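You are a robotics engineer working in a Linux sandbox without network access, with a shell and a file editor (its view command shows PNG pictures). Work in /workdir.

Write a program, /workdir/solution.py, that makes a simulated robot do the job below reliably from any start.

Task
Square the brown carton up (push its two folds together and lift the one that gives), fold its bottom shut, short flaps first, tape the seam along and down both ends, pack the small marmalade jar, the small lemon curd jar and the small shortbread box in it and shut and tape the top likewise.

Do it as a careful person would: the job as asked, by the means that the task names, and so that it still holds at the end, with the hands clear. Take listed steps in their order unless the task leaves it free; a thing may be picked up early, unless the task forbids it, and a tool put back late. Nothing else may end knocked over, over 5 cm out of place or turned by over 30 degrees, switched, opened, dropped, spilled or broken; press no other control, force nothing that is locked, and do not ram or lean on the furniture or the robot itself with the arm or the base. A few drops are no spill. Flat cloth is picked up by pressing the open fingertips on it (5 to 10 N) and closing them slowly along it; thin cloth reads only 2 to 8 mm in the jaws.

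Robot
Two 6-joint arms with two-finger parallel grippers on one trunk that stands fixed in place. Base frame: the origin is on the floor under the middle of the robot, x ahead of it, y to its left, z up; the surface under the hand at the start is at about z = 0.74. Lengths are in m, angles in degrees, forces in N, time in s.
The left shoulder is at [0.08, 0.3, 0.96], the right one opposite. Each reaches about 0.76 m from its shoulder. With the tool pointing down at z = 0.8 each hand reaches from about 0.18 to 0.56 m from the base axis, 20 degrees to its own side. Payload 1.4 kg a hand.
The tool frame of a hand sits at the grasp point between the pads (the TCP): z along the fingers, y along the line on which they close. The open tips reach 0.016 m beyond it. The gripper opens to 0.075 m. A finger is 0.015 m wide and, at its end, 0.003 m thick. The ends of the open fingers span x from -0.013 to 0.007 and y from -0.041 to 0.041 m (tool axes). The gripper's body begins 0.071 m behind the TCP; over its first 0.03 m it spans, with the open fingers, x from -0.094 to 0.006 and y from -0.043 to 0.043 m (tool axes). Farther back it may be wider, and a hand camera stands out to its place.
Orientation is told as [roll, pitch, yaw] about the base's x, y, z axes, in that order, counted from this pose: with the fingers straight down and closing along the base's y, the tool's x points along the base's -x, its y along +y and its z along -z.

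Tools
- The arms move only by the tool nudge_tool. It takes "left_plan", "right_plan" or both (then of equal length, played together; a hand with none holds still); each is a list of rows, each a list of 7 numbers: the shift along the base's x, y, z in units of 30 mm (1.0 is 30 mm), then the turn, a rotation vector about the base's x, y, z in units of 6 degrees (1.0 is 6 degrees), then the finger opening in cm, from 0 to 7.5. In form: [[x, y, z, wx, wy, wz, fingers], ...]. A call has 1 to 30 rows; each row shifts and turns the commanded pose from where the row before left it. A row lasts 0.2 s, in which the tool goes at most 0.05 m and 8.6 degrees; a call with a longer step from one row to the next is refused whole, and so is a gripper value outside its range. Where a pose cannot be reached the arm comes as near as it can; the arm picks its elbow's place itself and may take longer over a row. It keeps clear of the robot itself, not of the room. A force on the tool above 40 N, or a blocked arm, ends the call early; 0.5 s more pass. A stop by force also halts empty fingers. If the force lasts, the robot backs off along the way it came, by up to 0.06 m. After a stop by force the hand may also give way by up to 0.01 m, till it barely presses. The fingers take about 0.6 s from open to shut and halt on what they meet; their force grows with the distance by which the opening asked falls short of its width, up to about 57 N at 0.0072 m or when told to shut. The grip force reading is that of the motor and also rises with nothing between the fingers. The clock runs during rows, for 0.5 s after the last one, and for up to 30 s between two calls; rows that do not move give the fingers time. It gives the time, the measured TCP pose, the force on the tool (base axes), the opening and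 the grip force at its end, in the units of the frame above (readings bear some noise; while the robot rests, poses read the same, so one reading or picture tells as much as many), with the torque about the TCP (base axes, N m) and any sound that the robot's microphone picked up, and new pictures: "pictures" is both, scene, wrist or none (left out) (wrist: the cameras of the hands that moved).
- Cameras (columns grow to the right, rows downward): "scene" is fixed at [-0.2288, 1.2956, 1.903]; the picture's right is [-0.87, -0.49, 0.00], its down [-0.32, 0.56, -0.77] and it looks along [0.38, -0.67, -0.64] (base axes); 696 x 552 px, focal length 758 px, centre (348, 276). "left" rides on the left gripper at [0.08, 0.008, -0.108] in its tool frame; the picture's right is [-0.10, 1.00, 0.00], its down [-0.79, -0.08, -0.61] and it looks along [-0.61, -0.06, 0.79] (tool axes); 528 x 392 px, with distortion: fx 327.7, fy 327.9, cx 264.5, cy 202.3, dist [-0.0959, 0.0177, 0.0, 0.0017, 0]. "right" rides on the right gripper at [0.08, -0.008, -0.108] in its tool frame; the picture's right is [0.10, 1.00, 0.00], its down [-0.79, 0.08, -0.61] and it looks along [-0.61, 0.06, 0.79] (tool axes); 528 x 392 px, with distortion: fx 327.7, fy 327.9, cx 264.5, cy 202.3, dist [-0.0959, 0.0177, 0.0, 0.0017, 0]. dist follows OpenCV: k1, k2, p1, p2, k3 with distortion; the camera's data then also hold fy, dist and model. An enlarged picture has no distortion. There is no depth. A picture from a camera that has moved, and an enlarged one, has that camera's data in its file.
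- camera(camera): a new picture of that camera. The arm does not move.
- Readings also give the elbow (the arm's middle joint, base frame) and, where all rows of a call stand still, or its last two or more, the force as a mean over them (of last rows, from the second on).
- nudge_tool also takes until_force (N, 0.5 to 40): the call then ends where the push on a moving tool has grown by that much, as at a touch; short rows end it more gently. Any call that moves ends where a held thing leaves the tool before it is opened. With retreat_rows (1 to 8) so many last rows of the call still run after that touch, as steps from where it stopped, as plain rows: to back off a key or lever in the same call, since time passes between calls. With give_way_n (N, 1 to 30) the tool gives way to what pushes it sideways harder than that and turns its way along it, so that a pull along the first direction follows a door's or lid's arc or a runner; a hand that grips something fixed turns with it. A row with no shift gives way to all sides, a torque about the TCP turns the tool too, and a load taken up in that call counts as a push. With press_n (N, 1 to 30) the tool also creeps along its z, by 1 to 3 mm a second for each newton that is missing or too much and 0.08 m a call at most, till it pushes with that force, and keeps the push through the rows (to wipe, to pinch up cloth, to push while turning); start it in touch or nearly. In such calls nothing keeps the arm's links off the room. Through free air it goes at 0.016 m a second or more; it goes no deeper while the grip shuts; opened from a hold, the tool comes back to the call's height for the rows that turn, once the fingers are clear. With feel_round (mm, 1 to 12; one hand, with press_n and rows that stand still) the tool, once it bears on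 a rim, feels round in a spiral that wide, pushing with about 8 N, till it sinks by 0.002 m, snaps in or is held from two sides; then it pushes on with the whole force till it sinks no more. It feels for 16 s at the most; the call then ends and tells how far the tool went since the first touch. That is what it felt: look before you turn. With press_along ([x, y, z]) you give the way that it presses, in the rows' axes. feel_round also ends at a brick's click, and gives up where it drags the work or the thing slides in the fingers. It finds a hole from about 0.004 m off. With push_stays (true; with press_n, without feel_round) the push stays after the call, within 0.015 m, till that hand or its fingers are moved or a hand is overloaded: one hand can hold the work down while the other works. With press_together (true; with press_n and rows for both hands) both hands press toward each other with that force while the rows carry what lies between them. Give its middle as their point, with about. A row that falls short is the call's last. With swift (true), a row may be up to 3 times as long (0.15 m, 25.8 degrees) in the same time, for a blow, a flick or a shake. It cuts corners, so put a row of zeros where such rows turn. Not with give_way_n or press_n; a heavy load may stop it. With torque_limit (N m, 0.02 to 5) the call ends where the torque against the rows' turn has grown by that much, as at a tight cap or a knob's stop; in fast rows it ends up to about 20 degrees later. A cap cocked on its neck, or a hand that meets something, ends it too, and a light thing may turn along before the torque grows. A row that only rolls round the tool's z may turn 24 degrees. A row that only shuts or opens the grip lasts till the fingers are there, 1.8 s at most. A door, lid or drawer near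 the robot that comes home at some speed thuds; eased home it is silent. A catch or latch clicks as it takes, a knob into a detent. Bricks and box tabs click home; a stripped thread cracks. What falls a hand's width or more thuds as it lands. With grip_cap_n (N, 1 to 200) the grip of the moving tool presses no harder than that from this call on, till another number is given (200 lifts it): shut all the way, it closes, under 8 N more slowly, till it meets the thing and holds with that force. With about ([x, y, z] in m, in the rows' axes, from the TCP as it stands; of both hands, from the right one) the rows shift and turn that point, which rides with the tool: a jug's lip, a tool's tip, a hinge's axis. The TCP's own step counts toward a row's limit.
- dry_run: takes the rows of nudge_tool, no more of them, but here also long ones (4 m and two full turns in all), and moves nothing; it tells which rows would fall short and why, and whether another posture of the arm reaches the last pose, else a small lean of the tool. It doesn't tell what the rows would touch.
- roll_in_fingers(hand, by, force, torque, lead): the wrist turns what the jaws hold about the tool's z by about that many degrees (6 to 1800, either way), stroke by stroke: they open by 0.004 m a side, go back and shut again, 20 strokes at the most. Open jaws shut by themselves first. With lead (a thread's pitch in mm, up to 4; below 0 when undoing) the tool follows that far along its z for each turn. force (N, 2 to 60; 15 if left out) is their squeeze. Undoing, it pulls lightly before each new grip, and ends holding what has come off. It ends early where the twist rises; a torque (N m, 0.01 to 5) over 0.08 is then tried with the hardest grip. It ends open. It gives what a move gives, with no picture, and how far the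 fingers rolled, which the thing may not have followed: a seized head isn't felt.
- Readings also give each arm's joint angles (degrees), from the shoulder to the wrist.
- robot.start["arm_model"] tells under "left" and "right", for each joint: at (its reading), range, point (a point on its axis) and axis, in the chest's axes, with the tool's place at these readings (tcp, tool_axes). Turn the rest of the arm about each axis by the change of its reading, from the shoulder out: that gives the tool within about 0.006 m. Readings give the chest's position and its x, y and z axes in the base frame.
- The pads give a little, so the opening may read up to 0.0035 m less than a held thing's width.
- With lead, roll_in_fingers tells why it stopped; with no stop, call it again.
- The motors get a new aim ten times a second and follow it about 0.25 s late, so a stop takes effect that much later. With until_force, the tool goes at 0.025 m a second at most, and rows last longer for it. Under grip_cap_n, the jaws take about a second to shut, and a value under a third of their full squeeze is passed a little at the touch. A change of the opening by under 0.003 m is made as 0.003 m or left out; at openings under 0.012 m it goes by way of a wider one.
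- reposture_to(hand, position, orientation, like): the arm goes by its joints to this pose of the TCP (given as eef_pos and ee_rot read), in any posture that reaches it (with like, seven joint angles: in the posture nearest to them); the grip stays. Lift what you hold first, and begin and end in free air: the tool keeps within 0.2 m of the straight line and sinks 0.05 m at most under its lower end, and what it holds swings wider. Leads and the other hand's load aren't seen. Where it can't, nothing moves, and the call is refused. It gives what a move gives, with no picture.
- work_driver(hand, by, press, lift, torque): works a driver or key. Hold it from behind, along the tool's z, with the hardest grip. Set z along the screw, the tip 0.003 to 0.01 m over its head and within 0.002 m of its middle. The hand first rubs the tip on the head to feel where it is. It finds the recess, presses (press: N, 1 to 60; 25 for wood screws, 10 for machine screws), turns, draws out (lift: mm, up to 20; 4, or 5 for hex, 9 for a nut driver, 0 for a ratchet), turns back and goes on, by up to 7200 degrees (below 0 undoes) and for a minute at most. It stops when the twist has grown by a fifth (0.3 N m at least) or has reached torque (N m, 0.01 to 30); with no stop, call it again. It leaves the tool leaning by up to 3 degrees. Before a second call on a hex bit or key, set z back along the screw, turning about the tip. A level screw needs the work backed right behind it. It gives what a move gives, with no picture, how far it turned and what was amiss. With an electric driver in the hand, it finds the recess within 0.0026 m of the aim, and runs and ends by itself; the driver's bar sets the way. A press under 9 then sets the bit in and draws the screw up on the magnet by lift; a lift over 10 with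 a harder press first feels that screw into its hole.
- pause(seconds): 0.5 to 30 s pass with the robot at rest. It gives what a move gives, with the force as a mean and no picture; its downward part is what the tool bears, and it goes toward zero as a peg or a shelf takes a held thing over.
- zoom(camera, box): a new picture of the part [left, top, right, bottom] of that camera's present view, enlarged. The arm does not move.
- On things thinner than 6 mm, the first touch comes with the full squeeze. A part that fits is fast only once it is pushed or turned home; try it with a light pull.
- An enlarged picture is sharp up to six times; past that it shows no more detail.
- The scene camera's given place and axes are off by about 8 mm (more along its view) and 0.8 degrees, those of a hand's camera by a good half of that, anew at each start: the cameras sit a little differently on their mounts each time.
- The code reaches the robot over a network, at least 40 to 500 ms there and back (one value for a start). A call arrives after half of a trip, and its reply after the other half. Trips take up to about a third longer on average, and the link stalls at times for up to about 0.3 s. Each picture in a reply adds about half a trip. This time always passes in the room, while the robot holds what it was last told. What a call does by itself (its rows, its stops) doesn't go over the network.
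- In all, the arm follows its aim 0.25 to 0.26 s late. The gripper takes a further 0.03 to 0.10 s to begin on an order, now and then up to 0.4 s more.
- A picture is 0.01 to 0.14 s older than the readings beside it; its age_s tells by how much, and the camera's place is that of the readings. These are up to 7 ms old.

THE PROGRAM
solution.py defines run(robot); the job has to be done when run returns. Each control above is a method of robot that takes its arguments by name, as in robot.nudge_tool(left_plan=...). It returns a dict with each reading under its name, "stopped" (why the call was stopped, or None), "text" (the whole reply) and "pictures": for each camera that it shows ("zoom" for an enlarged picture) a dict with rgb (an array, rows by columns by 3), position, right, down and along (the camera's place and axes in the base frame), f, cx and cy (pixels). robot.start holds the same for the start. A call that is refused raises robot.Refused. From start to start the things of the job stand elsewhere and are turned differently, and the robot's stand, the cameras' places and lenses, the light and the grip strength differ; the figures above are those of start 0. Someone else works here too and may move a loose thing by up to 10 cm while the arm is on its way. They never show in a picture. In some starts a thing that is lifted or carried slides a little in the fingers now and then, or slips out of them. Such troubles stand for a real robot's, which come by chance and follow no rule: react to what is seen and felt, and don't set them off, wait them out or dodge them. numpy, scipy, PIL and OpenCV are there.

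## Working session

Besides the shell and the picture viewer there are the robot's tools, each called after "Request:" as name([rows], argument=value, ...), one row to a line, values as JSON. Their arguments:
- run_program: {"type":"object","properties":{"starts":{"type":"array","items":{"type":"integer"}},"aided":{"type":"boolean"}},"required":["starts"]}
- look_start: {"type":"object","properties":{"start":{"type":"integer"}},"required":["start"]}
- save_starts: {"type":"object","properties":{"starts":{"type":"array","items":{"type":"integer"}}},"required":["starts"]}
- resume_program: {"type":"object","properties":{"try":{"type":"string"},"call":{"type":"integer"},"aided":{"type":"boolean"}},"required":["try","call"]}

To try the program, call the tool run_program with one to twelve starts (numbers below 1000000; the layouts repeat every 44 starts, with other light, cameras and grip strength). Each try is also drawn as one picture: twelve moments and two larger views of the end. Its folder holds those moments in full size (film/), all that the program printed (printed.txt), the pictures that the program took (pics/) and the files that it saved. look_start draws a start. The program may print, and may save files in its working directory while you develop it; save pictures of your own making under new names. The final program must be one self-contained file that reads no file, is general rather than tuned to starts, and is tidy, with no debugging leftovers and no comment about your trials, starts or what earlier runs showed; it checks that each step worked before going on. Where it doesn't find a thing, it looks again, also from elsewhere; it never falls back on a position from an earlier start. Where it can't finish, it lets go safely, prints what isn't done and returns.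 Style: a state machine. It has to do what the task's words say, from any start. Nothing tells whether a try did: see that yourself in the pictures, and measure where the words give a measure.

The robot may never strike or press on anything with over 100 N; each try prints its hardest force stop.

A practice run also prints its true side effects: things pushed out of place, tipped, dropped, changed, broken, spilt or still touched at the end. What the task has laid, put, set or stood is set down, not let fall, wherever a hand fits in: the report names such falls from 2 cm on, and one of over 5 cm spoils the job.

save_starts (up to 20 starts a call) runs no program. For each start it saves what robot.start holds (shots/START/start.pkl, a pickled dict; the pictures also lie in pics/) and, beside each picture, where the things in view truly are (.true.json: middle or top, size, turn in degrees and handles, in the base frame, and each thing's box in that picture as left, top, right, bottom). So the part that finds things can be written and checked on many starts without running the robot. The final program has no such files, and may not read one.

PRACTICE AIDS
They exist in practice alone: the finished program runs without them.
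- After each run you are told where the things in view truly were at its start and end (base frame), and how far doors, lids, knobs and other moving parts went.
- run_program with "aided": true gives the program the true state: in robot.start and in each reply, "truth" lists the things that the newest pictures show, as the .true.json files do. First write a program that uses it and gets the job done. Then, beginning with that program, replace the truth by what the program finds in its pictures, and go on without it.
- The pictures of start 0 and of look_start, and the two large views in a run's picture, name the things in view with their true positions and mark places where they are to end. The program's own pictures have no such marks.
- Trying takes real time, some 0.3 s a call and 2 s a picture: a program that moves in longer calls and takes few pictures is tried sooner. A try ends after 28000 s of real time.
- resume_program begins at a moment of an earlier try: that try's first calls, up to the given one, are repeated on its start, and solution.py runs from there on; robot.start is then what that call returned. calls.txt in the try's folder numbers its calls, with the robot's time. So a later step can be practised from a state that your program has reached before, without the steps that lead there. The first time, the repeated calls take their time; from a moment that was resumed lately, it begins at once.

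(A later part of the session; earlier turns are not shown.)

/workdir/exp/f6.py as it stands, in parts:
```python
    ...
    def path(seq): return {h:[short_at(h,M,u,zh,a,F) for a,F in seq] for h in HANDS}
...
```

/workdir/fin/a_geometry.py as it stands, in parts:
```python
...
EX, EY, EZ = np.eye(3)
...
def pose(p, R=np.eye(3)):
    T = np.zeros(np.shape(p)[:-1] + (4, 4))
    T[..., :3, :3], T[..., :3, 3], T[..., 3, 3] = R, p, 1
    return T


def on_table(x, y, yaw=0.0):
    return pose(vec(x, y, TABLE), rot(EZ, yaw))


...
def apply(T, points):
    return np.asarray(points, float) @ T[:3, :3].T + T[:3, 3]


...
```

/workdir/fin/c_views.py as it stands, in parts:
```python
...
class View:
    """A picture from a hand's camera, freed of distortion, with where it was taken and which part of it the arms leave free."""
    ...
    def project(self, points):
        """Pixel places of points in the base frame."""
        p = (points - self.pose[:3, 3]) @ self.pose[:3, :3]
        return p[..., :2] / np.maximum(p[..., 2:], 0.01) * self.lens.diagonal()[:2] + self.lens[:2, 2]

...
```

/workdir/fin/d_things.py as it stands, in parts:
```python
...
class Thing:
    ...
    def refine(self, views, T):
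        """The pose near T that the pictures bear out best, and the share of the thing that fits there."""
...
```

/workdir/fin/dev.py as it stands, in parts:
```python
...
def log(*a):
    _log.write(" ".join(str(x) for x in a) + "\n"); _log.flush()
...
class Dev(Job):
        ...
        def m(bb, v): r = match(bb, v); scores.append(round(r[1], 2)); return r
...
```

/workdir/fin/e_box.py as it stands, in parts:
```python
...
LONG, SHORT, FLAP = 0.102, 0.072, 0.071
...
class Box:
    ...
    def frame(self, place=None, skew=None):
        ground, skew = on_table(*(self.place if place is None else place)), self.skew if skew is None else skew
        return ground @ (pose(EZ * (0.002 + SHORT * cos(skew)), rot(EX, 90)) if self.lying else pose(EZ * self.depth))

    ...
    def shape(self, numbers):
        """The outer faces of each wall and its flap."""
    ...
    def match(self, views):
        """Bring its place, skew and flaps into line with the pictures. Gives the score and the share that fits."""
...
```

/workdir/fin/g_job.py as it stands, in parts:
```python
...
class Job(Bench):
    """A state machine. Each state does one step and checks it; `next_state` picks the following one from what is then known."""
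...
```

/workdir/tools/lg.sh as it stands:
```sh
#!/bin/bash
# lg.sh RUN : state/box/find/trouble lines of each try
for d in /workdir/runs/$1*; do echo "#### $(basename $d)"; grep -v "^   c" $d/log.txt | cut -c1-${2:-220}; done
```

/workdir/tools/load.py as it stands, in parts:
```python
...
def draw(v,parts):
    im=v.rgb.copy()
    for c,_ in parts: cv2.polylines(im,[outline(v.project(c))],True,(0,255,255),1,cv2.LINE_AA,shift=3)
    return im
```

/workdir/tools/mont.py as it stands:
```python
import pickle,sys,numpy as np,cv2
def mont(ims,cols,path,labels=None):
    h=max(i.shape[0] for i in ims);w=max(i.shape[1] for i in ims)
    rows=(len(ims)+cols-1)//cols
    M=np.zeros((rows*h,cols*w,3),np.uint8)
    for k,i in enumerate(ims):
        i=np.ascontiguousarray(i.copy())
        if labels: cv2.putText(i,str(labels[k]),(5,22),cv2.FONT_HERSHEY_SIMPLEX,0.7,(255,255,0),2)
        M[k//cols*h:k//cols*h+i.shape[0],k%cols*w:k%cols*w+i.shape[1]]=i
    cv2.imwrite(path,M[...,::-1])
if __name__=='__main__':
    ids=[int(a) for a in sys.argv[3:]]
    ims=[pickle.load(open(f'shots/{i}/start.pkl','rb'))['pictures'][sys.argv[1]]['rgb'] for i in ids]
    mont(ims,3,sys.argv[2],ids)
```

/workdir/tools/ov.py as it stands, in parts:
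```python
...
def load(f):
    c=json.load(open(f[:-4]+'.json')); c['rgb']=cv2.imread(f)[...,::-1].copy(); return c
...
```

```bash
cd /workdir; tools/lg.sh 071_start1/ 190 | sed 's/ | true/ |/'; tools/lg.sh 071_start8 190
```

```text
#### box_111.pkl
#### box_122.pkl
#### box_134.pkl
#### box_143.pkl
#### box_149.pkl
#### box_158.pkl
#### box_174.pkl
#### box_204.pkl
#### box_212.pkl
#### box_220.pkl
#### box_228.pkl
#### box_237.pkl
#### box_260.pkl
#### box_268.pkl
#### box_276.pkl
#### box_284.pkl
#### box_293.pkl
#### box_307.pkl
#### box_315.pkl
#### box_327.pkl
#### box_335.pkl
#### box_347.pkl
#### box_382.pkl
#### calls.txt
#### film
#### film.png
#### log.txt
#### pics
#### printed.txt
#### shots.pkl
#### solution.py
#### st_0.pkl
#### st_111.pkl
#### st_122.pkl
#### st_134.pkl
#### st_143.pkl
#### st_158.pkl
#### st_174.pkl
#### st_204.pkl
#### st_212.pkl
#### st_220.pkl
#### st_228.pkl
#### st_260.pkl
#### st_268.pkl
#### st_276.pkl
#### st_284.pkl
#### st_293.pkl
#### st_307.pkl
#### st_31.pkl
#### st_327.pkl
#### st_379.pkl
#### st_382.pkl
#### st_43.pkl
#### st_55.pkl
#### st_66.pkl
#### st_78.pkl
#### st_88.pkl
#### 071_start8
== c0 t0 real0 survey
calibrate 3547 0.29 [[-0.9, 0.2, -0.1, -0.4, -3.0, 2.6], [-0.2, 1.8, -2.1, 3.0, 1.5, -1.0]]
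== c31 t43 real105 make_room
  FIND c33 tape gun [437, -367] -> [436, -371] 6 share 0.83 | true [444, -361, 769] 6.0 0
== c41 t59 real134 make_room
  FIND c43 shortbread box [437, -232] -> [430, -233] -9 share 0.78 | true [443, -227, 760] -9.0 0
!! TROUBLE make_room stopped in row 4 (right hand): the held thing left the tool ['make_room:1394', 'shift:1225', 'set_down:1206', 'travel:541']
== c53 t77 real162 make_room
  FIND c55 lemon curd jar [440, 232] -> [444, 232] 0 share 0.72 | true [444, 236, 771] -20.0 0
!! TROUBLE make_room the lemon curd jar is not held right ['make_room:1394', 'shift:1224', 'lift:1397', 'lift:1187']
== end 180grep: /workdir/runs/071_start1/box_111.pkl/log.txt: Not a directory
grep: /workdir/runs/071_start1/box_122.pkl/log.txt: Not a directory
grep: /workdir/runs/071_start1/box_134.pkl/log.txt: Not a directory
grep: /workdir/runs/071_start1/box_143.pkl/log.txt: Not a directory
grep: /workdir/runs/071_start1/box_149.pkl/log.txt: Not a directory
grep: /workdir/runs/071_start1/box_158.pkl/log.txt: Not a directory
grep: /workdir/runs/071_start1/box_174.pkl/log.txt: Not a directory
grep: /workdir/runs/071_start1/box_204.pkl/log.txt: Not a directory
grep: /workdir/runs/071_start1/box_212.pkl/log.txt: Not a directory
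grep: /workdir/runs/071_start1/box_220.pkl/log.txt: Not a directory
grep: /workdir/runs/071_start1/box_228.pkl/log.txt: Not a directory
grep: /workdir/runs/071_start1/box_237.pkl/log.txt: Not a directory
grep: /workdir/runs/071_start1/box_260.pkl/log.txt: Not a directory
grep: /workdir/runs/071_start1/box_268.pkl/log.txt: Not a directory
grep: /workdir/runs/071_start1/box_276.pkl/log.txt: Not a directory
grep: /workdir/runs/071_start1/box_284.pkl/log.txt: Not a directory
grep: /workdir/runs/071_start1/box_293.pkl/log.txt: Not a directory
grep: /workdir/runs/071_start1/box_307.pkl/log.txt: Not a directory
grep: /workdir/runs/071_start1/box_315.pkl/log.txt: Not a directory
grep: /workdir/runs/071_start1/box_327.pkl/log.txt: Not a directory
grep: /workdir/runs/071_start1/box_335.pkl/log.txt: Not a directory
grep: /workdir/runs/071_start1/box_347.pkl/log.txt: Not a directory
grep: /workdir/runs/071_start1/box_382.pkl/log.txt: Not a directory
grep: /workdir/runs/071_start1/calls.txt/log.txt: Not a directory
grep: /workdir/runs/071_start1/film/log.txt: No such file or directory
grep: /workdir/runs/071_start1/film.png/log.txt: Not a directory
grep: /workdir/runs/071_start1/log.txt/log.txt: Not a directory
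grep: /workdir/runs/071_start1/pics/log.txt: No such file or directory
grep: /workdir/runs/071_start1/printed.txt/log.txt: Not a directory
grep: /workdir/runs/071_start1/shots.pkl/log.txt: Not a directory
grep: /workdir/runs/071_start1/solution.py/log.txt: Not a directory
grep: /workdir/runs/071_start1/st_0.pkl/log.txt: Not a directory
grep: /workdir/runs/071_start1/st_111.pkl/log.txt: Not a directory
grep: /workdir/runs/071_start1/st_122.pkl/log.txt: Not a directory
grep: /workdir/runs/071_start1/st_134.pkl/log.txt: Not a directory
grep: /workdir/runs/071_start1/st_143.pkl/log.txt: Not a directory
grep: /workdir/runs/071_start1/st_158.pkl/log.txt: Not a directory
grep: /workdir/runs/071_start1/st_174.pkl/log.txt: Not a directory
grep: /workdir/runs/071_start1/st_204.pkl/log.txt: Not a directory
grep: /workdir/runs/071_start1/st_212.pkl/log.txt: Not a directory
grep: /workdir/runs/071_start1/st_220.pkl/log.txt: Not a directory
grep: /workdir/runs/071_start1/st_228.pkl/log.txt: Not a directory
grep: /workdir/runs/071_start1/st_260.pkl/log.txt: Not a directory
grep: /workdir/runs/071_start1/st_268.pkl/log.txt: Not a directory
grep: /workdir/runs/071_start1/st_276.pkl/log.txt: Not a directory
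grep: /workdir/runs/071_start1/st_284.pkl/log.txt: Not a directory
grep: /workdir/runs/071_start1/st_293.pkl/log.txt: Not a directory
grep: /workdir/runs/071_start1/st_307.pkl/log.txt: Not a directory
grep: /workdir/runs/071_start1/st_31.pkl/log.txt: Not a directory
grep: /workdir/runs/071_start1/st_327.pkl/log.txt: Not a directory
grep: /workdir/runs/071_start1/st_379.pkl/log.txt: Not a directory
grep: /workdir/runs/071_start1/st_382.pkl/log.txt: Not a directory
grep: /workdir/runs/071_start1/st_43.pkl/log.txt: Not a directory
grep: /workdir/runs/071_start1/st_55.pkl/log.txt: Not a directory
grep: /workdir/runs/071_start1/st_66.pkl/log.txt: Not a directory
grep: /workdir/runs/071_start1/st_78.pkl/log.txt: Not a directory
grep: /workdir/runs/071_start1/st_88.pkl/log.txt: Not a directory
```

```bash
cd /workdir; cat > tools/lg.sh <<'E'
#!/bin/bash
# lg.sh RUN START [pattern] : state/box/find/trouble lines;  lg.sh RUN START FROM TO : all lines between calls
f=/workdir/runs/$1_start$2/log.txt
if [ -n "$4" ]; then awk -v a=$3 -v b=$4 '{if (match($0,/ c[0-9]+ /)) n=substr($0,RSTART+2,RLENGTH-3)+0; if (n>=a && n<=b) print}' $f | sed 's/, /,/g; s/^ *//' | cut -c1-210
else grep -v "^   c" $f | grep -E "${3:-.}" | sed "s/, /,/g; s/ | true/ |/; s/^ *//; s/'//g; s/: /:/g; s/\.0\b//g; s/ tilt 0//" | cut -c1-200; fi
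E
tools/lg.sh 071 1; tools/lg.sh 071 8 41 60
```

```text
== c0 t0 real0 survey
calibrate 3045 0.3 [[0.3,-1,1,-2.4,0.3,-0.2],[-1.4,1.4,-1.7,2.4,-2,2.2]]
== c31 t42 real99 make_room
FIND c33 tape gun [439,-441] -> [433,-446] 2 share 0.86 | [443,-441,769] 3 0
== c43 t59 real129 make_room
FIND c45 marmalade jar [412,286] -> [416,286] 0 share 0.75 | [409,287,771] -55 0
== c55 t74 real155 make_room
FIND c57 shortbread box [423,-307] -> [416,-306] -26 share 0.79 | [426,-307,760] 155 0
== c66 t92 real186 make_room
FIND c68 lemon curd jar [568,192] -> [572,195] 0 share 0.64 | [566,194,771] -45 0
== c78 t108 real215 drag_flat
FIND c81 carton [408,-86] -> [409,-76] -84 share 0.96 | [401,-12,742] -84 0
FIND c88 carton [415,0] -> [412,-20] -90 share 0.93 | [413,53,742] -90 0
== c88 t123 real242 square_up
FIND c91 carton [412,-20] -> [413,-14] -90 share 0.93 | [413,53,742] -90 0
BOX c111 exp[368,46][-90,13,-3,7,-7,4] est[368,46][-89,13,-3,6,-4,4] lying sc[0.92] 3s | M[414,43,812] yaw -89 wall 78.9 {l:0,r:-0,f:0.1,b:0}
== c111 t160 real317 stand_up
BOX c122 exp[370,0][-85,13,-3,6,-4,4] est[376,13][-84,13,-3,-1,2,-16]  sc[0.93] 4s | M[370,14,859] yaw -84 tilt 90 wall 78.5 {l:0,r:-0,f:0.1,b:0.4}
== c122 t180 real352 fold_left
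BOX c134 exp[375,-3][-84,0,53,-1,2,-16] est[374,-5][-81,3,45,2,3,2]  sc[0.9] 10s | M[372,-3,856] yaw -83 tilt 90 wall 89.1 {l:49.1,r:-0,f:0.1,b:-1}
== c134 t203 real409 crease_left
BOX c143 exp[374,-5][-81,3,90,2,3,2] est[380,-10][-80,4,86,4,2,2]  sc[0.9] 7s | M[376,-10,856] yaw -81 tilt 90 wall 87.1 {l:108.8,r:-0,f:0.1,b:-1}
== c143 t219 real439 fold_right
BOX c149 exp[381,-15][-80,4,86,4,2,0] est[382,-6][-82,0,97,-6,3,2]  sc[0.96] 2s | M[382,-12,856] yaw -79 tilt 90 wall 87.5 {l:94.7,r:-0,f:0.1,b:0}
BOX c158 exp[385,-50][-70,0,97,88,3,40] est[380,-44][-72,-1,103,92,3,44]  sc[0.97] 7s | M[381,-48,856] yaw -70 tilt 90 wall 89 {l:94.7,r:87,f:0.1,b:43.7}
== c158 t245 real498 fold_long
BOX c174 exp[380,-44][-72,-1,103,92,90,90] est[385,-41][-70,-1,115,2,89,89]  sc[0.96] 6s | M[386,-46,856] yaw -68 tilt 90 wall 89.7 {l:94.7,r:90,f:90.3,b:90.2}
== c174 t272 real561 tape
FIND c176 tape gun [380,-460] -> [384,-459] 41 share 0.78 | [390,-453,769] 41 0
BOX c204 exp[385,-41][-70,-1,115,2,89,89] est[394,-56][-69,3,87,91,87,89]  sc[0.92] 11s | M[392,-60,856] yaw -69 tilt 90 wall 89.7 {l:94.6,r:89.9,f:90.3,b:90.3}
== c204 t344 real727 steer
BOX c212 exp[345,0][182,3,91,87,89,87] est[342,3][177,0,83,85,86,87]  sc[0.87] 7s | M[344,-1,856] yaw 0 tilt 90 wall 89.7 {l:94.5,r:89.9,f:90.2,b:90.2}
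== c212 t358 real755 steer
BOX c220 exp[345,0][272,0,83,85,86,87] est[347,4][262,5,80,95,93,96]  sc[0.91] 7s | M[347,-2,856] yaw 82 tilt 90 wall 89.7 {l:94.1,r:89.9,f:90.2,b:90.2}
== c220 t371 real780 steer
BOX c228 exp[385,-50][290,5,80,95,93,96] est[384,-47][292,3,87,91,88,93]  sc[0.88] 6s | M[382,-50,856] yaw 112 tilt 90 wall 89.7 {l:94,r:89.8,f:90.1,b:90.1}
== c228 t384 real803 tape
FIND c230 tape gun [384,-459] -> [384,-462] 39 share 0.81 | [390,-456,769] 40 0
BOX c237 exp[384,-47][292,3,87,91,88,93] est[385,-50][292,3,85,92,90,109]  sc[0.82] 1s | M[382,-50,856] yaw 112 tilt 90 wall 89.7 {l:94,r:89.8,f:90.1,b:90.1}
BOX c260 exp[385,-50][292,3,85,92,90,109] est[390,-62][292,5,86,93,86,91]  sc[0.88] 10s | M[388,-64,856] yaw 112 tilt 90 wall 89.7 {l:94,r:90,f:90.3,b:90.1}
== c260 t459 real967 steer
BOX c268 exp[380,0][270,5,86,93,86,91] est[385,0][278,-1,89,89,89,106]  sc[0.92] 6s | M[384,-5,856] yaw 97 tilt 90 wall 89.7 {l:94,r:90,f:90.3,b:90.1}
== c268 t471 real990 steer
BOX c276 exp[380,0][270,-1,89,89,89,106] est[385,-2][277,-1,88,91,89,103]  sc[0.92] 7s | M[382,-6,856] yaw 95 tilt 90 wall 89.6 {l:93.9,r:90,f:90.3,b:90.1}
== c276 t482 real1011 steer
BOX c284 exp[380,0][270,-1,88,91,89,103] est[380,1][275,-1,89,88,89,103]  sc[0.91] 7s | M[380,-4,856] yaw 95 tilt 90 wall 89.6 {l:93.9,r:90,f:90.3,b:90}
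== c284 t494 real1034 roll_over
BOX c293 exp[398,-1][275,0,0,0,0,0] est[398,-3][280,2,-1,7,2,2] lying sc[0.92] 6s | M[443,2,814] yaw 99 wall 89.6 {l:0,r:-0,f:0.2,b:0.2}
== c293 t510 real1062 stand_up
BOX c307 exp[370,0][-85,2,-1,7,2,2] est[376,10][-84,2,3,1,36,3]  sc[0.88] 8s | M[375,8,788] yaw 97 tilt 90 wall 89.6 {l:0,r:-0,f:0.2,b:-2.6}
== c307 t535 real1112 pack
FIND c309 shortbread box [280,-360] -> [274,-360] -147 share 0.73 | [285,-355,760] -147 0
BOX c315 exp[376,10][-84,2,3,1,36,3] est[380,7][-84,2,2,3,42,2]  sc[0.94] 2s | M[375,8,788] yaw 97 tilt 90 wall 89.6 {l:0,r:-0,f:0.2,b:-2.6}
BOX c327 exp[380,7][-84,2,2,3,42,2] est[386,4][-82,1,2,4,2,3]  sc[0.86] 7s | M[384,5,788] yaw 98 tilt 90 wall 89.6 {l:0,r:-0,f:0.2,b:-2.6}
== c327 t563 real1169 pack
FIND c329 lemon curd jar [520,360] -> [524,364] 180 share 0.63 | [516,366,771] -44 0
BOX c335 exp[386,4][-82,1,2,4,2,3] est[385,9][-83,-2,3,3,2,3]  sc[0.91] 2s | M[384,5,788] yaw 98 tilt 90 wall 89.6 {l:0,r:-0,f:0.2,b:-2.6}
BOX c347 exp[385,9][-83,-2,3,3,2,3] est[385,7][-82,-1,2,2,3,4]  sc[0.86] 6s | M[382,5,788] yaw 97 tilt 90 wall 89.6 {l:0,r:-0,f:0.2,b:-2.6}
!! TROUBLE pack the lemon curd jar is not in the carton [pack:1753]
== c379 t632 real1297 take_stock
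BOX c382 exp[385,7][-82,-1,2,2,3,4] est[385,7][-84,0,4,3,1,5]  sc[0.87] 7s | M[382,5,788] yaw 97 tilt 90 wall 89.6 {l:0,r:-0,f:0.2,b:-2.6}
== c382 t635 real1303 pack
!! TROUBLE pack there is no room to move what has to be moved [pack:1736,shift:1226]
== end 1304
c41 t59 set_down:1212<shift:1225 R[10,-5,3] a2 f[0,1,-4] w75 
== c41 t59 real134 make_room
c42 t62 travel:541<lift:1175 R[-1,3,3] a3 f[-10,-2,-1] w75 
FIND c43 shortbread box [437,-232] -> [430,-233] -9 share 0.78 | true [443,-227,760] -9.0 0
c44 t64 lift:1183<lift:1397 R[-2,5,0] a1 f[0,0,3] w75 
c45 t65 settle:552<lift:1184 R[3,-1,-2] a1 f[8,2,-2] w75 
c46 t66 settle:552<lift:1184 R[-4,-5,-1] a2 f[5,3,-2] w75 
c47 t68 fingers:556<lift:1185 R[-7,-3,0] a2 f[9,1,1] w49 
c48 t69 lift:1191<lift:1397 R[7,-1,4] a2 f[-1,-1,-5] w49 
c49 t71 travel:541<set_down:1206 R[0,-1,0] a0 f[10,0,1] w26 stopped in row 4 (right hand): the held thing left the tool; the commanded pose is now the measured one
!! TROUBLE make_room stopped in row 4 (right hand): the held thing left the tool ['make_room:1394','shift:1225','set_down:1206','travel:541']
c50 t72 unpinch:1501<put_by:1802 R[0,0,0] a1 f[4,0,0] w4 
c51 t73 fingers:556<unpinch:1502 R[0,0,0] a1 f[4,-1,-1] w60 
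c52 t76 travel:541<withdraw:1808 R[-4,2,8] a2 f[6,-1,2] w60 
c53 t77 travel:541<withdraw:1808 L[0,3,-2] a1 f[0,0,-1] w75 
== c53 t77 real162 make_room
c54 t80 travel:541<lift:1175 L[-2,-5,0] a1 f[-12,2,-3] w75 
FIND c55 lemon curd jar [440,232] -> [444,232] 0 share 0.72 | true [444,236,771] -20.0 0
c56 t81 lift:1183<lift:1397 L[2,-6,6] a1 f[1,0,3] w75 
c57 t82 settle:552<lift:1184 L[-1,-3,-3] a1 f[6,-2,0] w75 
c58 t83 settle:552<lift:1184 L[-4,0,1] a1 f[-5,-1,-3] w75 
c59 t87 fingers:556<lift:1185 L[-6,1,3] a2 f[-3,0,-3] w0 
c60 t88 fingers:556<lift:1186 L[-5,1,3] a2 f[-3,-1,-3] w75 
!! TROUBLE make_room the lemon curd jar is not held right ['make_room:1394','shift:1224','lift:1397','lift:1187']
== end 180
```

```bash
cd /workdir; tools/lg.sh 071 6 "BOX|TROU|FIND"; tools/lg.sh 071 6 256 264; tools/lg.sh 071 10 "TROU"; tools/lg.sh 071 10 88 123
```

```text
FIND c33 tape gun [367,-345] -> [371,-348] -13 share 0.81 | [368,-348,769] -14 0
FIND c43 marmalade jar [259,318] -> [260,319] 0 share 0.82 | [262,316,771] -128 0
!! TROUBLE make_room the marmalade jar is not held right [make_room:1394,shift:1224,lift:1397,lift:1187]
FIND c50 marmalade jar [260,319] -> [263,316] 0 share 0.83 | [265,314,771] -128 0
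FIND c62 shortbread box [449,-166] -> [451,-169] -6 share 0.82 | [450,-167,760] -5 0
FIND c72 lemon curd jar [532,284] -> [526,287] 0 share 0.61 | [536,283,771] -78 0
FIND c85 carton [412,120] -> [415,116] -75 share 0.94 | [400,184,742] -76 0
FIND c93 carton [415,0] -> [420,5] -91 share 0.94 | [425,79,742] -92 0
FIND c95 carton [420,5] -> [420,5] -91 share 0.94 | [425,79,742] -92 0
BOX c116 exp[381,55][-92,10,3,-3,-2,1] est[381,55][-92,10,3,-3,-3,1] lying sc[0.94] 2s | M[428,52,812] yaw -92 wall 80.2 {l:0,r:0.1,f:0.1,b:0}
BOX c127 exp[370,0][-85,10,3,-3,-3,1] est[368,6][-84,11,2,1,5,-1]  sc[0.95] 3s | M[370,10,857] yaw -86 tilt 90 wall 80.8 {l:0,r:0.1,f:0.1,b:0.5}
BOX c139 exp[368,-7][-84,0,53,1,5,-1] est[369,1][-86,7,49,-4,1,2]  sc[0.91] 11s | M[370,4,856] yaw -86 tilt 90 wall 85.3 {l:50.3,r:0.1,f:-1.5,b:0}
BOX c148 exp[369,1][-86,7,90,-4,1,2] est[372,4][-87,1,89,-1,2,2]  sc[0.92] 6s | M[372,4,856] yaw -87 tilt 90 wall 87.2 {l:102.5,r:0,f:-1.4,b:0}
BOX c155 exp[372,3][-87,1,89,-1,2,0] est[372,4][-88,0,91,3,2,1]  sc[0.96] 2s | M[372,4,856] yaw -87 tilt 90 wall 87.2 {l:101.4,r:0,f:-1.4,b:0.4}
BOX c162 exp[385,-50][-70,0,91,88,2,40] est[382,-47][-71,0,101,92,0,47]  sc[0.97] 7s | M[380,-47,857] yaw -72 tilt 90 wall 88.7 {l:91.2,r:87.4,f:-1.4,b:44.3}
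BOX c176 exp[382,-47][-71,0,101,92,90,90] est[384,-48][-71,0,101,90,91,90]  sc[0.94] 7s | M[383,-46,856] yaw -70 tilt 90 wall 89.1 {l:91.2,r:90,f:90.3,b:87.8}
FIND c178 tape gun [360,-420] -> [367,-421] 70 share 0.76 | [365,-422,769] 70 0
BOX c206 exp[384,-48][-71,0,101,90,91,90] est[386,-60][-70,3,86,90,103,88]  sc[0.92] 10s | M[387,-60,856] yaw -70 tilt 90 wall 88.9 {l:91.1,r:89.9,f:90.2,b:89.5}
BOX c214 exp[345,0][182,3,90,86,88,103] est[347,3][178,3,102,81,103,107]  sc[0.9] 8s | M[347,3,856] yaw -3 tilt 90 wall 88.9 {l:91,r:89.9,f:90.2,b:89.5}
BOX c222 exp[345,0][272,3,102,81,103,107] est[350,-4][260,2,87,88,84,89]  sc[0.89] 6s | M[352,1,856] yaw 80 tilt 90 wall 88.9 {l:90.7,r:89.9,f:90.2,b:89.4}
BOX c230 exp[345,0][272,2,87,88,84,89] est[345,-2][265,2,86,90,86,89]  sc[0.89] 7s | M[346,2,856] yaw 85 tilt 90 wall 88.9 {l:90.6,r:89.9,f:90.2,b:89.4}
BOX c238 exp[385,-50][290,2,86,90,86,89] est[383,-51][289,2,87,89,103,108]  sc[0.85] 6s | M[384,-51,856] yaw 109 tilt 90 wall 88.9 {l:90.6,r:89.8,f:90.2,b:89.4}
FIND c240 tape gun [367,-421] -> [374,-412] 69 share 0.71 | [374,-414,769] 68 0
BOX c247 exp[383,-51][289,2,87,89,103,108] est[384,-57][290,2,87,96,99,110]  sc[0.81] 1s | M[384,-51,856] yaw 109 tilt 90 wall 88.9 {l:90.6,r:89.8,f:90.2,b:89.4}
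!! TROUBLE tape stopped in row 22 (right hand):the held thing left the tool [tape:1666,set_down:1206,travel:541,move:516]
c256 t426 tape:1658<<module>:74 L[5,-5,4] a1 f[4,-3,4] w46 
c257 t429 travel:541<tape:1660 L[0,-2,-1] a0 f[-6,-5,-4] w46 
c259 t437 tape:1661<<module>:74 R[1,-3,8] a2 f[0,1,0] w22 heard: rip,rip 
c260 t439 tape:1664<<module>:74 R[1,3,2] a1 f[2,9,-6] w22 
c261 t440 tape:1664<<module>:74 R[0,4,0] a1 f[3,9,-5] w22 
c262 t441 tape:1664<<module>:74 R[1,3,7] a2 f[3,8,-4] w22 
c263 t444 tape:1665<<module>:74 R[1,-6,8] a3 f[5,3,1] w22 heard: snap 
c264 t450 travel:541<set_down:1206 R[-1,-2,-1] a0 f[0,1,0] w0 stopped in row 22 (right hand): the held thing left the tool; the commanded pose is now the measured one
!! TROUBLE tape stopped in row 22 (right hand): the held thing left the tool ['tape:1666','set_down:1206','travel:541','move:516']
== end 971
!! TROUBLE fold_left the left flap has not folded [fold_left:1542]
!! TROUBLE fold_left a row fell short [fold_left:1539,unpinch:1502,fingers:556,send:1851]
BOX c88 exp[370,0][-85,11,3,4,-2,0] est[367,23][-84,11,3,-3,7,-1]  sc[0.97] 4s | true M[374,15,856] yaw -85.0 tilt 90 wall 83.8 {'l': 0.0,'r': -0.0,'f': 0.1,'b': 1.8}
== c88 t153 real298 fold_left
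c89 t157 travel:541<fold_left:1529 L[-9,1,-9] a2 f[-2,-2,4] w0 
c90 t158 settle:552<travel:545 L[4,-2,1] a2 f[-2,-3,-4] w0 
c91 t159 settle:552<travel:545 L[1,1,1] a0 f[0,-5,-6] w0 
c92 t161 fold_left:1530<<module>:74 L[-2,1,-3] a1 f[-6,4,-1] w0 
c93 t163 fold_left:1531<<module>:74 L[-2,-1,-3] a0 f[-7,-1,-3] w0 
c94 t165 settle:552<fold_left:1532 L[-2,1,-1] a1 f[-6,-2,-3] w0 
c95 t168 fold_left:1536<<module>:74 L[0,35,-3] a8 f[-9,14,8] w0 
c96 t171 fold_left:1537<<module>:74 L[2,-1,-1] a1 f[1,-3,-3] w0 
c97 t172 unpinch:1501<fold_left:1539 R[9,-7,11] a4 f[-6,-5,3] w2 
c98 t174 fingers:556<unpinch:1502 R[5,-3,4] a3 f[-2,0,2] w60 
c99 t178 travel:541<look:1068 L[-4,3,-3] a1 f[2,2,-6] w75 R[1,2,2] a1 f[5,3,6] w75 
BOX c101 exp[367,9][-84,0,53,-3,7,-1] est[380,6][-88,6,2,3,5,1]  sc[0.95] 9s | true M[384,4,856] yaw -88.0 tilt 90 wall 84.0 {'l': 1.4,'r': -0.0,'f': 0.1,'b': 0.6}
!! TROUBLE fold_left the left flap has not folded ['fold_left:1542']
c102 t182 travel:541<withdraw:1808 R[5,0,1] a2 f[1,0,3] w75 
c103 t185 travel:541<withdraw:1808 L[2,9,-1] a3 f[2,-1,3] w75 
== c103 t185 real367 take_stock
c104 t188 travel:541<look:1068 L[0,2,0] a1 f[0,1,-6] w75 R[-5,2,1] a2 f[1,-1,-5] w75 
BOX c106 exp[380,6][-88,6,2,3,5,1] est[381,6][-89,6,3,3,4,2]  sc[0.95] 8s | true M[384,4,856] yaw -88.0 tilt 90 wall 84.0 {'l': 1.4,'r': -0.0,'f': 0.1,'b': 0.6}
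== c106 t188 real374 fold_left
c107 t192 travel:541<hold_back_flap:1509 R[0,-2,-5] a1 f[0,0,1] w60 
c108 t192 settle:552<travel:545 R[0,2,-3] a2 f[-8,-1,-4] w60 
c109 t194 settle:552<travel:545 R[-1,0,-2] a0 f[-9,-1,-5] w60 
c110 t195 hold_back_flap:1510<fold_left:1524 R[-1,-1,1] a0 f[2,0,4] w60 
c111 t197 fingers:556<pinch:1495 R[2,0,1] a1 f[3,0,4] w2 
c112 t198 hold_back_flap:1513<fold_left:1524 R[6,-5,0] a1 f[-7,-4,1] w2 
BOX c113 exp[370,0][-85,6,3,3,4,0] est[376,3][-82,7,2,7,7,1]  sc[0.97] 3s | true M[380,5,856] yaw -85.0 tilt 90 wall 81.5 {'l': 1.4,'r': -0.0,'f': 0.1,'b': 2.7}
c114 t202 travel:541<fold_left:1529 L[-7,3,-4] a2 f[0,-1,5] w0 
c115 t203 settle:552<travel:545 L[8,-2,6] a2 f[-6,5,-2] w0 
c116 t204 settle:552<travel:545 L[1,-1,-1] a0 f[-6,2,-2] w0 
c117 t206 fold_left:1530<<module>:74 L[0,1,-3] a1 f[-6,6,0] w0 
c118 t209 fold_left:1531<<module>:74 L[0,-3,3] a1 f[-7,1,-3] w0 
c119 t210 settle:552<fold_left:1532 L[-1,1,-3] a1 f[-7,0,-3] w0 
c120 t213 fold_left:1536<<module>:74 L[-13,10,-1] a3 f[-14,10,8] w0 
c121 t216 fold_left:1537<<module>:74 L[3,-2,3] a1 f[7,-3,2] w0 
c122 t217 unpinch:1501<fold_left:1539 R[6,-4,0] a2 f[-3,-2,0] w2 
c123 t218 fingers:556<unpinch:1502 R[-1,2,0] a0 f[1,0,0] w60 
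!! TROUBLE fold_left a row fell short ['fold_left:1539','unpinch:1502','fingers:556','send:1851']
== end 444
```

```bash
cd /workdir; ls runs/071_start10/pics | tail -12; ls runs/071_start10/film; python3 tools/m.py 071_start10 3 0.66 'film/*_1[0-2]*' 'film/*09*' 2>&1 | tail -1; cat tools/m.py
```

```text
108_left.json
108_left.png
123_left.json
123_left.png
124_right.json
124_right.png
129_left.json
129_left.png
130_right.json
130_right.png
138_left.json
138_left.png
00_0s.png
01_16s.png
02_38s.png
03_55s.png
04_72s.png
05_84s.png
06_104s.png
07_117s.png
08_146s.png
09_168s.png
10_198s.png
11_219s.png
/workdir/runs/071_start10 3
#!/usr/bin/env python3
# usage: m.py run cols scale pattern...   -> view/m.png
import sys,glob,cv2,os
sys.path.insert(0,'/workdir/tools')
from mont import mont
run=sys.argv[1]
d=sorted(glob.glob(f'/workdir/runs/{run}*'))[-1] if run!='last' else sorted(glob.glob('/workdir/runs/*'),key=os.path.getmtime)[-1]
cols=int(sys.argv[2]);sc=float(sys.argv[3])
fs=[]
for p in sys.argv[4:]:
    fs+=sorted(glob.glob(f'{d}/{p}.png' if '/' in p else f'{d}/pics/{p}.png'))
ims=[cv2.resize(cv2.imread(f)[...,::-1],None,fx=sc,fy=sc,interpolation=cv2.INTER_AREA if sc<1 else cv2.INTER_CUBIC) for f in fs]
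mont(ims,cols,'/workdir/view/m.png',[os.path.basename(f)[:-4] for f in fs]);print(d,len(fs))
```

```bash
cd /workdir; python3 - <<'E'
import cv2,numpy as np
d='/workdir/runs/071_start10/'
a=cv2.imread(d+'film/09_168s.png'); print(a.shape)
b=cv2.imread(d+'pics/123_left.png'); c=cv2.imread(d+'pics/108_left.png')
h,w=a.shape[:2]
cv2.imwrite('view/m.png',np.hstack([cv2.resize(a,None,fx=600/h,fy=600/h),np.vstack([cv2.resize(x,(404,300)) for x in (c,b)])]))
E
```

```text
(400, 640, 3)
```

View /workdir/view/m.png

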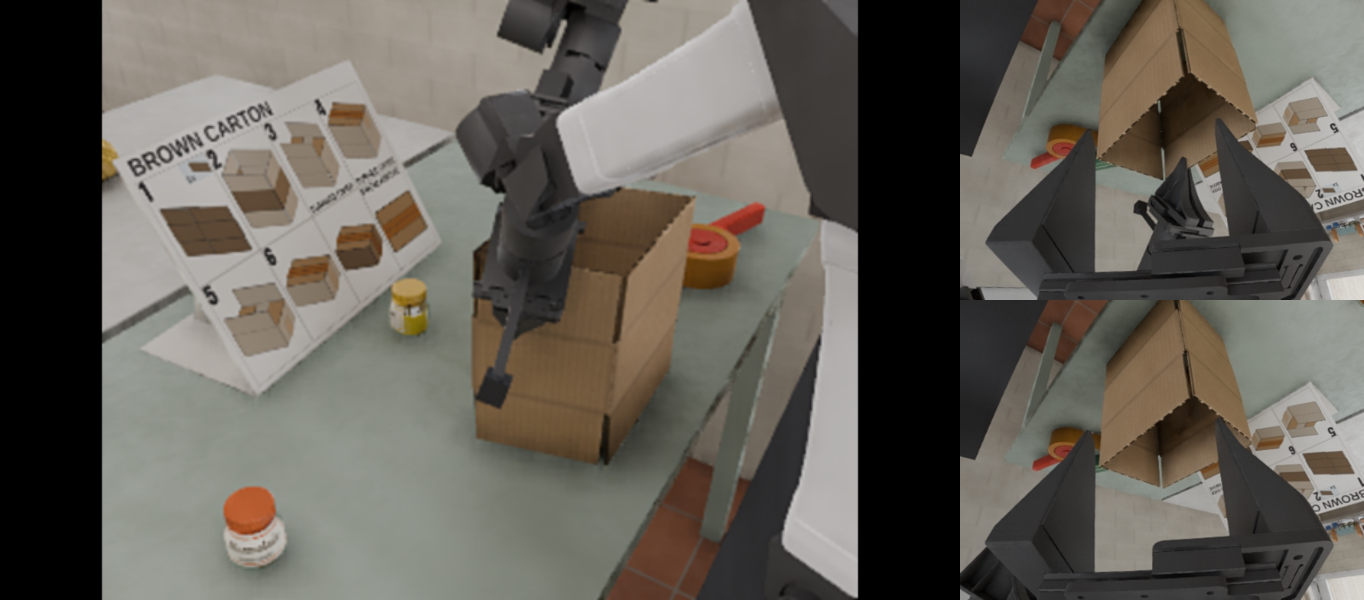

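```bash
cd /workdir; tools/lg.sh 071 6 43 48;  tools/lg.sh 071 6 240 255 | cut -c1-150; tools/lg.sh 071 6 198 203 | cut -c1-150;  tools/lg.sh 071 1 196 201 | cut -c1-150; tools/lg.sh 071 1 252 256 | cut -c1-150; ls runs/071_start6/film; cp runs/071_start6/film.png /tmp/f.png; python3 -c "
import cv2; a=cv2.imread('/tmp/f.png'); print(a.shape); h=a.shape[0]; cv2.imwrite('/workdir/view/m.png',a[int(h*.58):])"
```

```text
FIND c43 marmalade jar [259,318] -> [260,319] 0 share 0.82 | true [262,316,771] -128.0 0
c44 t59 lift:1183<lift:1397 L[2,-1,0] a1 f[-2,3,4] w75 
c45 t61 fingers:556<lift:1185 L[1,-1,-2] a2 f[-4,3,5] w45 
c46 t62 fingers:556<lift:1186 L[1,-1,-2] a2 f[-2,1,4] w75 
!! TROUBLE make_room the marmalade jar is not held right ['make_room:1394','shift:1224','lift:1397','lift:1187']
c47 t66 travel:541<withdraw:1808 R[2,2,0] a2 f[-2,0,-5] w75 
c48 t68 travel:541<withdraw:1808 L[3,3,-1] a1 f[0,1,-4] w75 
== c48 t68 real148 make_room
FIND c240 tape gun [367,-421] -> [374,-412] 69 share 0.71 | true [374,-414,769] 68.0 0
c241 t396 lift:1183<lift:1397 R[-5,-3,0] a2 f[0,-1,4] w75 
c242 t396 settle:552<lift:1184 R[2,-1,-1] a1 f[1,-1,4] w75 
c243 t397 settle:552<lift:1184 R[0,1,0] a0 f[-7,3,2] w75 
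c244 t399 fingers:556<lift:1185 R[0,0,1] a1 f[-6,3,1] w22 
c245 t400 lift:1191<lift:1397 R[0,-2,-4] a1 f[0,-1,-8] w22 
c246 t401 tape:1633<<module>:74 R[3,-4,-4] a1 f[1,0,-8] w22 
BOX c247 exp[383,-51][289,2,87,89,103,108] est[384,-57][290,2,87,96,99,110]  sc[0.81] 1s | true M[384,-51,856] yaw 109.0 tilt 90 wall 88.9 {'l': 90.6,
c248 t403 travel:541<tape:1637 L[-5,5,-3] a2 f[-1,-1,3] w46 
c249 t405 tape:1638<<module>:74 L[-6,1,-3] a2 f[-1,0,17] w45 
c250 t410 travel:541<tape:1647 R[2,2,0] a1 f[8,0,-1] w22 
c251 t411 tape:1648<<module>:74 R[-1,0,0] a1 f[-1,-2,2] w22 
c252 t413 tape:1651<<module>:74 R[-2,6,0] a1 f[10,-3,-3] w22 L[-6,0,-3] a2 f[0,3,19] w45 
c253 t418 tape:1654<<module>:74 R[0,0,-1] a1 f[-5,-6,-8] w22 L[-6,1,-3] a2 f[-1,1,18] w45 heard: rip,rip 
c254 t420 tape:1655<<module>:74 R[-1,0,-3] a0 f[1,-3,6] w22 heard: rip 
c255 t423 tape:1656<<module>:74 R[0,2,1] a1 f[-2,-7,0] w22 heard: rip 
c198 t323 tape:1665<<module>:74 R[3,-7,8] a3 f[5,4,1] w22 heard: snap 
c199 t329 travel:541<set_down:1206 R[-5,-3,3] a2 f[0,0,-2] w22 
c200 t330 set_down:1210<tape:1666 R[4,-2,6] a1 f[1,-1,4] w22 
c201 t331 release:1200<set_down:1211 R[4,-1,2] a2 f[1,-1,6] w22 
c202 t333 fingers:556<release:1201 R[-1,0,-4] a1 f[1,-1,5] w75 
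c203 t334 set_down:1212<tape:1666 R[5,-4,0] a2 f[-1,1,-4] w75 
c197 t334 travel:541<set_down:1206 R[-11,2,1] a5 f[0,1,-1] w22 
c198 t335 set_down:1210<tape:1666 R[1,-1,7] a2 f[0,0,4] w22 
c199 t336 release:1200<set_down:1211 R[0,-1,0] a2 f[1,-1,5] w22 
c200 t337 fingers:556<release:1201 R[-10,-2,-7] a4 f[-1,2,4] w75 
c201 t338 set_down:1212<tape:1666 R[1,-11,6] a5 f[1,2,-4] w75 
c252 t442 tape:1665<<module>:74 R[9,-16,10] a5 f[5,4,1] w22 
c253 t448 travel:541<set_down:1206 R[-5,1,3] a4 f[0,1,-1] w22 
c254 t449 set_down:1210<tape:1666 R[-1,2,8] a2 f[1,1,3] w22 
c255 t450 release:1200<set_down:1211 R[-3,3,0] a2 f[-1,0,5] w22 
c256 t452 fingers:556<release:1201 R[-11,3,-6] a4 f[-1,1,3] w74 
00_0s.png
01_23s.png
02_51s.png
03_74s.png
04_100s.png
05_127s.png
06_152s.png
07_194s.png
08_240s.png
09_297s.png
10_370s.png
11_450s.png
(1000, 1280, 3)
```

View /workdir/view/m.png

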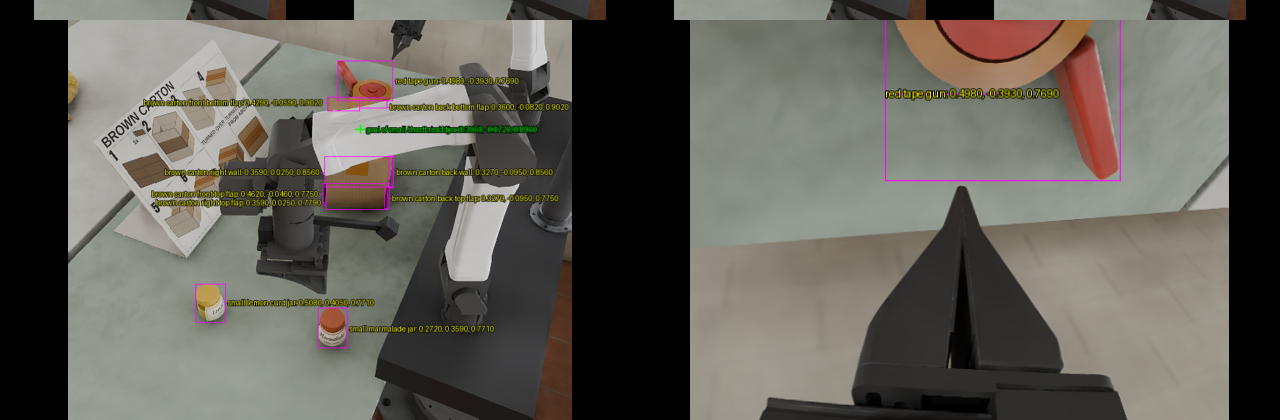

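```bash
cd /workdir; cat >> tools/load.py <<'E'
import types
_m=types.ModuleType('sol'); sys.modules['sol']=_m
for _c in (Arm,Thing,Box,View): setattr(_m,_c.__name__,_c)
def views(run,lo=0,hi=9999):
    """the Views of a dev run, by call number"""
    d=f'/workdir/runs/{run}'; S=pickle.load(open(d+'/shots.pkl','rb')); fs=sorted((f for f in glob.glob(d+'/pics/*.png') if '/000_' not in f and 'zoom' not in f and 'scene' not in f),key=lambda f:int(os.path.basename(f).split('_')[0]))[-len(S):]
    out={}
    for (n,h,P,K,q,free,tint_),f in zip(S,fs):
        if not lo<=n<=hi: continue
        assert h in f; v=View.__new__(View); v.rgb=cv2.undistort(cv2.imread(f)[...,::-1].copy(),K,np.array([-0.0959,0.0177,0,0.0017,0]) if 0 else np.array(_dist(f),float))
        v.pose,v.lens,v.q,v.maps,v.n,v.hand=P,K,q,{},n,h; v.free=np.unpackbits(free).reshape(v.rgb.shape[:2]); v.arm=types.SimpleNamespace(tint=tint_,hand=h); out[n]=v
    return out
def _dist(f):
    j=json.load(open(f[:-4]+'.json')); return j.get('dist') or j['camera']['dist']
def job(run,call):
    class R: Refused=KeyError
    r=R(); r.start=pickle.load(open('/workdir/shots/1/start.pkl','rb')); J=Job(r); J.__dict__.update(pickle.load(open(f'/workdir/runs/{run}/st_{call}.pkl','rb'))); return J
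def boxat(run,call): return pickle.load(open(f'/workdir/runs/{run}/box_{call}.pkl','rb'))
def show(ims,cols=3,scale=.85): mont([cv2.resize(i,None,fx=scale,fy=scale) for i in ims],cols,'/workdir/view/m.png')
E
cat > /tmp/t.py <<'E'
exec(open('/workdir/tools/load.py').read())
V=views('071_start1',197,379); print(list(V))
J=job('071_start1',379); th=J.items[1]; print(th.pose[:3,3])
L=[V[k] for k in V if k>=346]; print(th.refine(L,th.pose)[1])
ims=[]
for k,t,p in ((324,0,(.401,-.02,-81)),(344,1,(.347,-.064,0)),(347,1,(.347,-.064,0))):
    k=min(V,key=lambda n:abs(n-k)); t=J.items[t]; T=on_table(*p)@pose(EZ*.008); T2,s=t.refine([V[k]],T); print(k,s,T2[:3,3]); ims.append(draw(V[k],[(apply(T2,c),0) for c,_ in t.parts]))
show(ims+[V[k].rgb for k in (203,204,259)])
E
python3 /tmp/t.py
```

```text
[203, 204, 211, 212, 219, 220, 227, 228, 230, 237, 259, 260, 267, 268, 275, 276, 283, 284, 292, 293, 306, 307, 309, 315, 324, 326, 327, 329, 335, 344, 346, 347, 349, 350, 352, 353, 355, 356, 358, 359, 361, 362, 364, 365, 367, 368, 370, 371, 373, 374, 376, 377]
[0.424 0.018 0.74 ]
0.32051273662359786
324 0.343973539865505 [ 0.413 -0.086  0.748]
344 0.0 [ 0.347 -0.064  0.748]
347 0.38025498091170484 [ 0.376 -0.088  0.748]
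```

View /workdir/view/m.png

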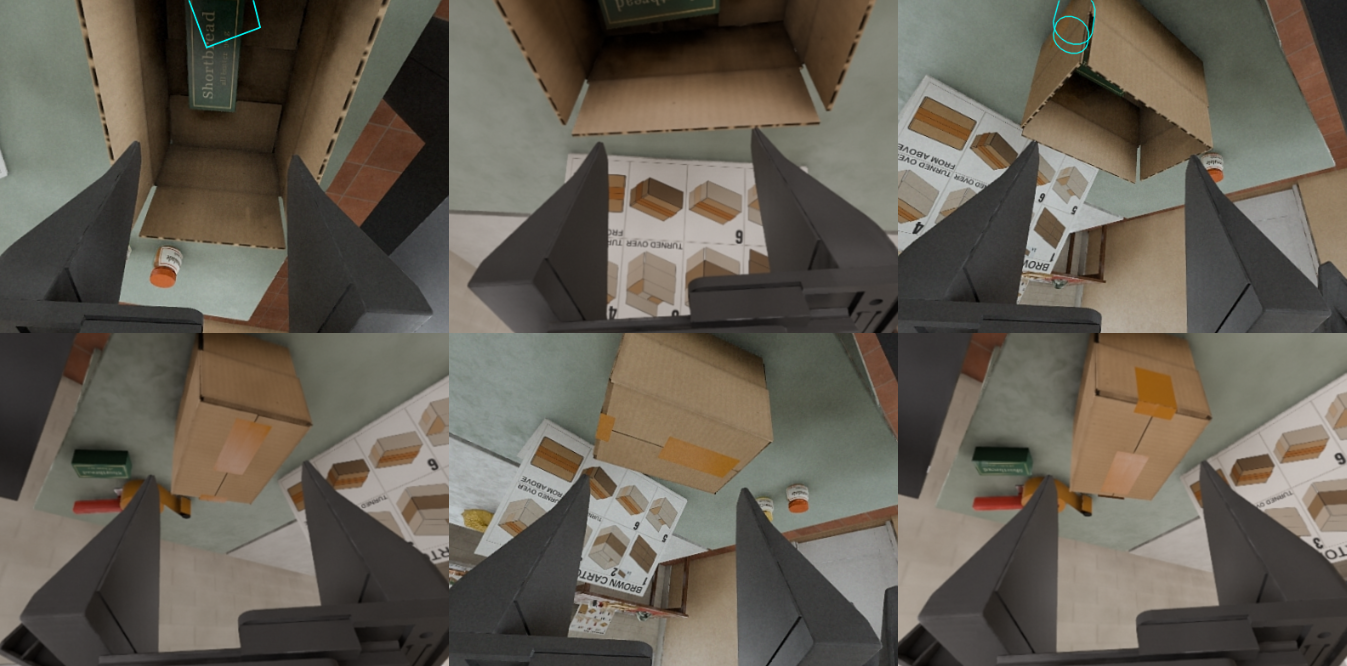

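```bash
cd /workdir; cat >> tools/load.py <<'E'
def flatten(v,T,xs=(-.16,.16),ys=(-.08,.08),res=.0007):
    """the top of a box with frame T, ends folded out, as seen in view v"""
    X,Y=np.meshgrid(np.arange(*xs,res),np.arange(ys[1],ys[0],-res)); e=LONG+.003
    P=np.stack([np.clip(X,-e,e),Y,.002-np.maximum(np.abs(X)-e,0)],-1)
    return cv2.remap(v.rgb,np.float32(v.project(apply(T,P))),None,cv2.INTER_CUBIC)
E
cat > /tmp/t.py <<'E'
exec(open('/workdir/tools/load.py').read())
ims=[]
for run,cs in (('071_start1',(204,228,260,284)),('071_start6',(206,238))):
  V=views(run,197,379)
  for c in cs:
    B=boxat(run,c)['box']; ims+=[flatten(V[k],B.frame()) for k in (c-1,c)]
show(ims,4,.75)
E
python3 /tmp/t.py; tools/lg.sh 071 1 184 196 | cut -c1-150
```

```text
c184 t294 tape:1648<<module>:74 R[7,-3,-6] a2 f[0,-1,1] w22 
c185 t294 settle:552<tape:1649 R[2,-1,-8] a1 f[10,0,-5] w22 
c186 t295 settle:552<tape:1649 R[1,1,3] a1 f[0,3,-12] w22 
c187 t297 tape:1651<<module>:74 R[2,-2,4] a1 f[12,-4,-5] w22 L[2,-4,-2] a1 f[-1,4,11] w46 
c188 t303 tape:1654<<module>:74 R[8,-4,-9] a1 f[-5,-7,-8] w22 L[2,-2,-2] a1 f[-2,2,10] w46 heard: rip,rip 
c189 t305 tape:1655<<module>:74 R[6,-1,0] a2 f[0,-3,8] w22 heard: rip 
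c190 t307 tape:1656<<module>:74 R[7,-1,1] a2 f[-2,-8,0] w22 
c191 t310 tape:1658<<module>:74 L[5,1,3] a1 f[5,-2,3] w46 
c192 t314 travel:541<tape:1660 L[-2,1,0] a1 f[-5,-4,-4] w46 
c194 t322 tape:1661<<module>:74 R[7,-5,2] a1 f[0,1,0] w22 heard: rip 
c195 t326 tape:1665<<module>:74 R[8,-14,1] a4 f[5,5,0] w22 heard: snap 
```

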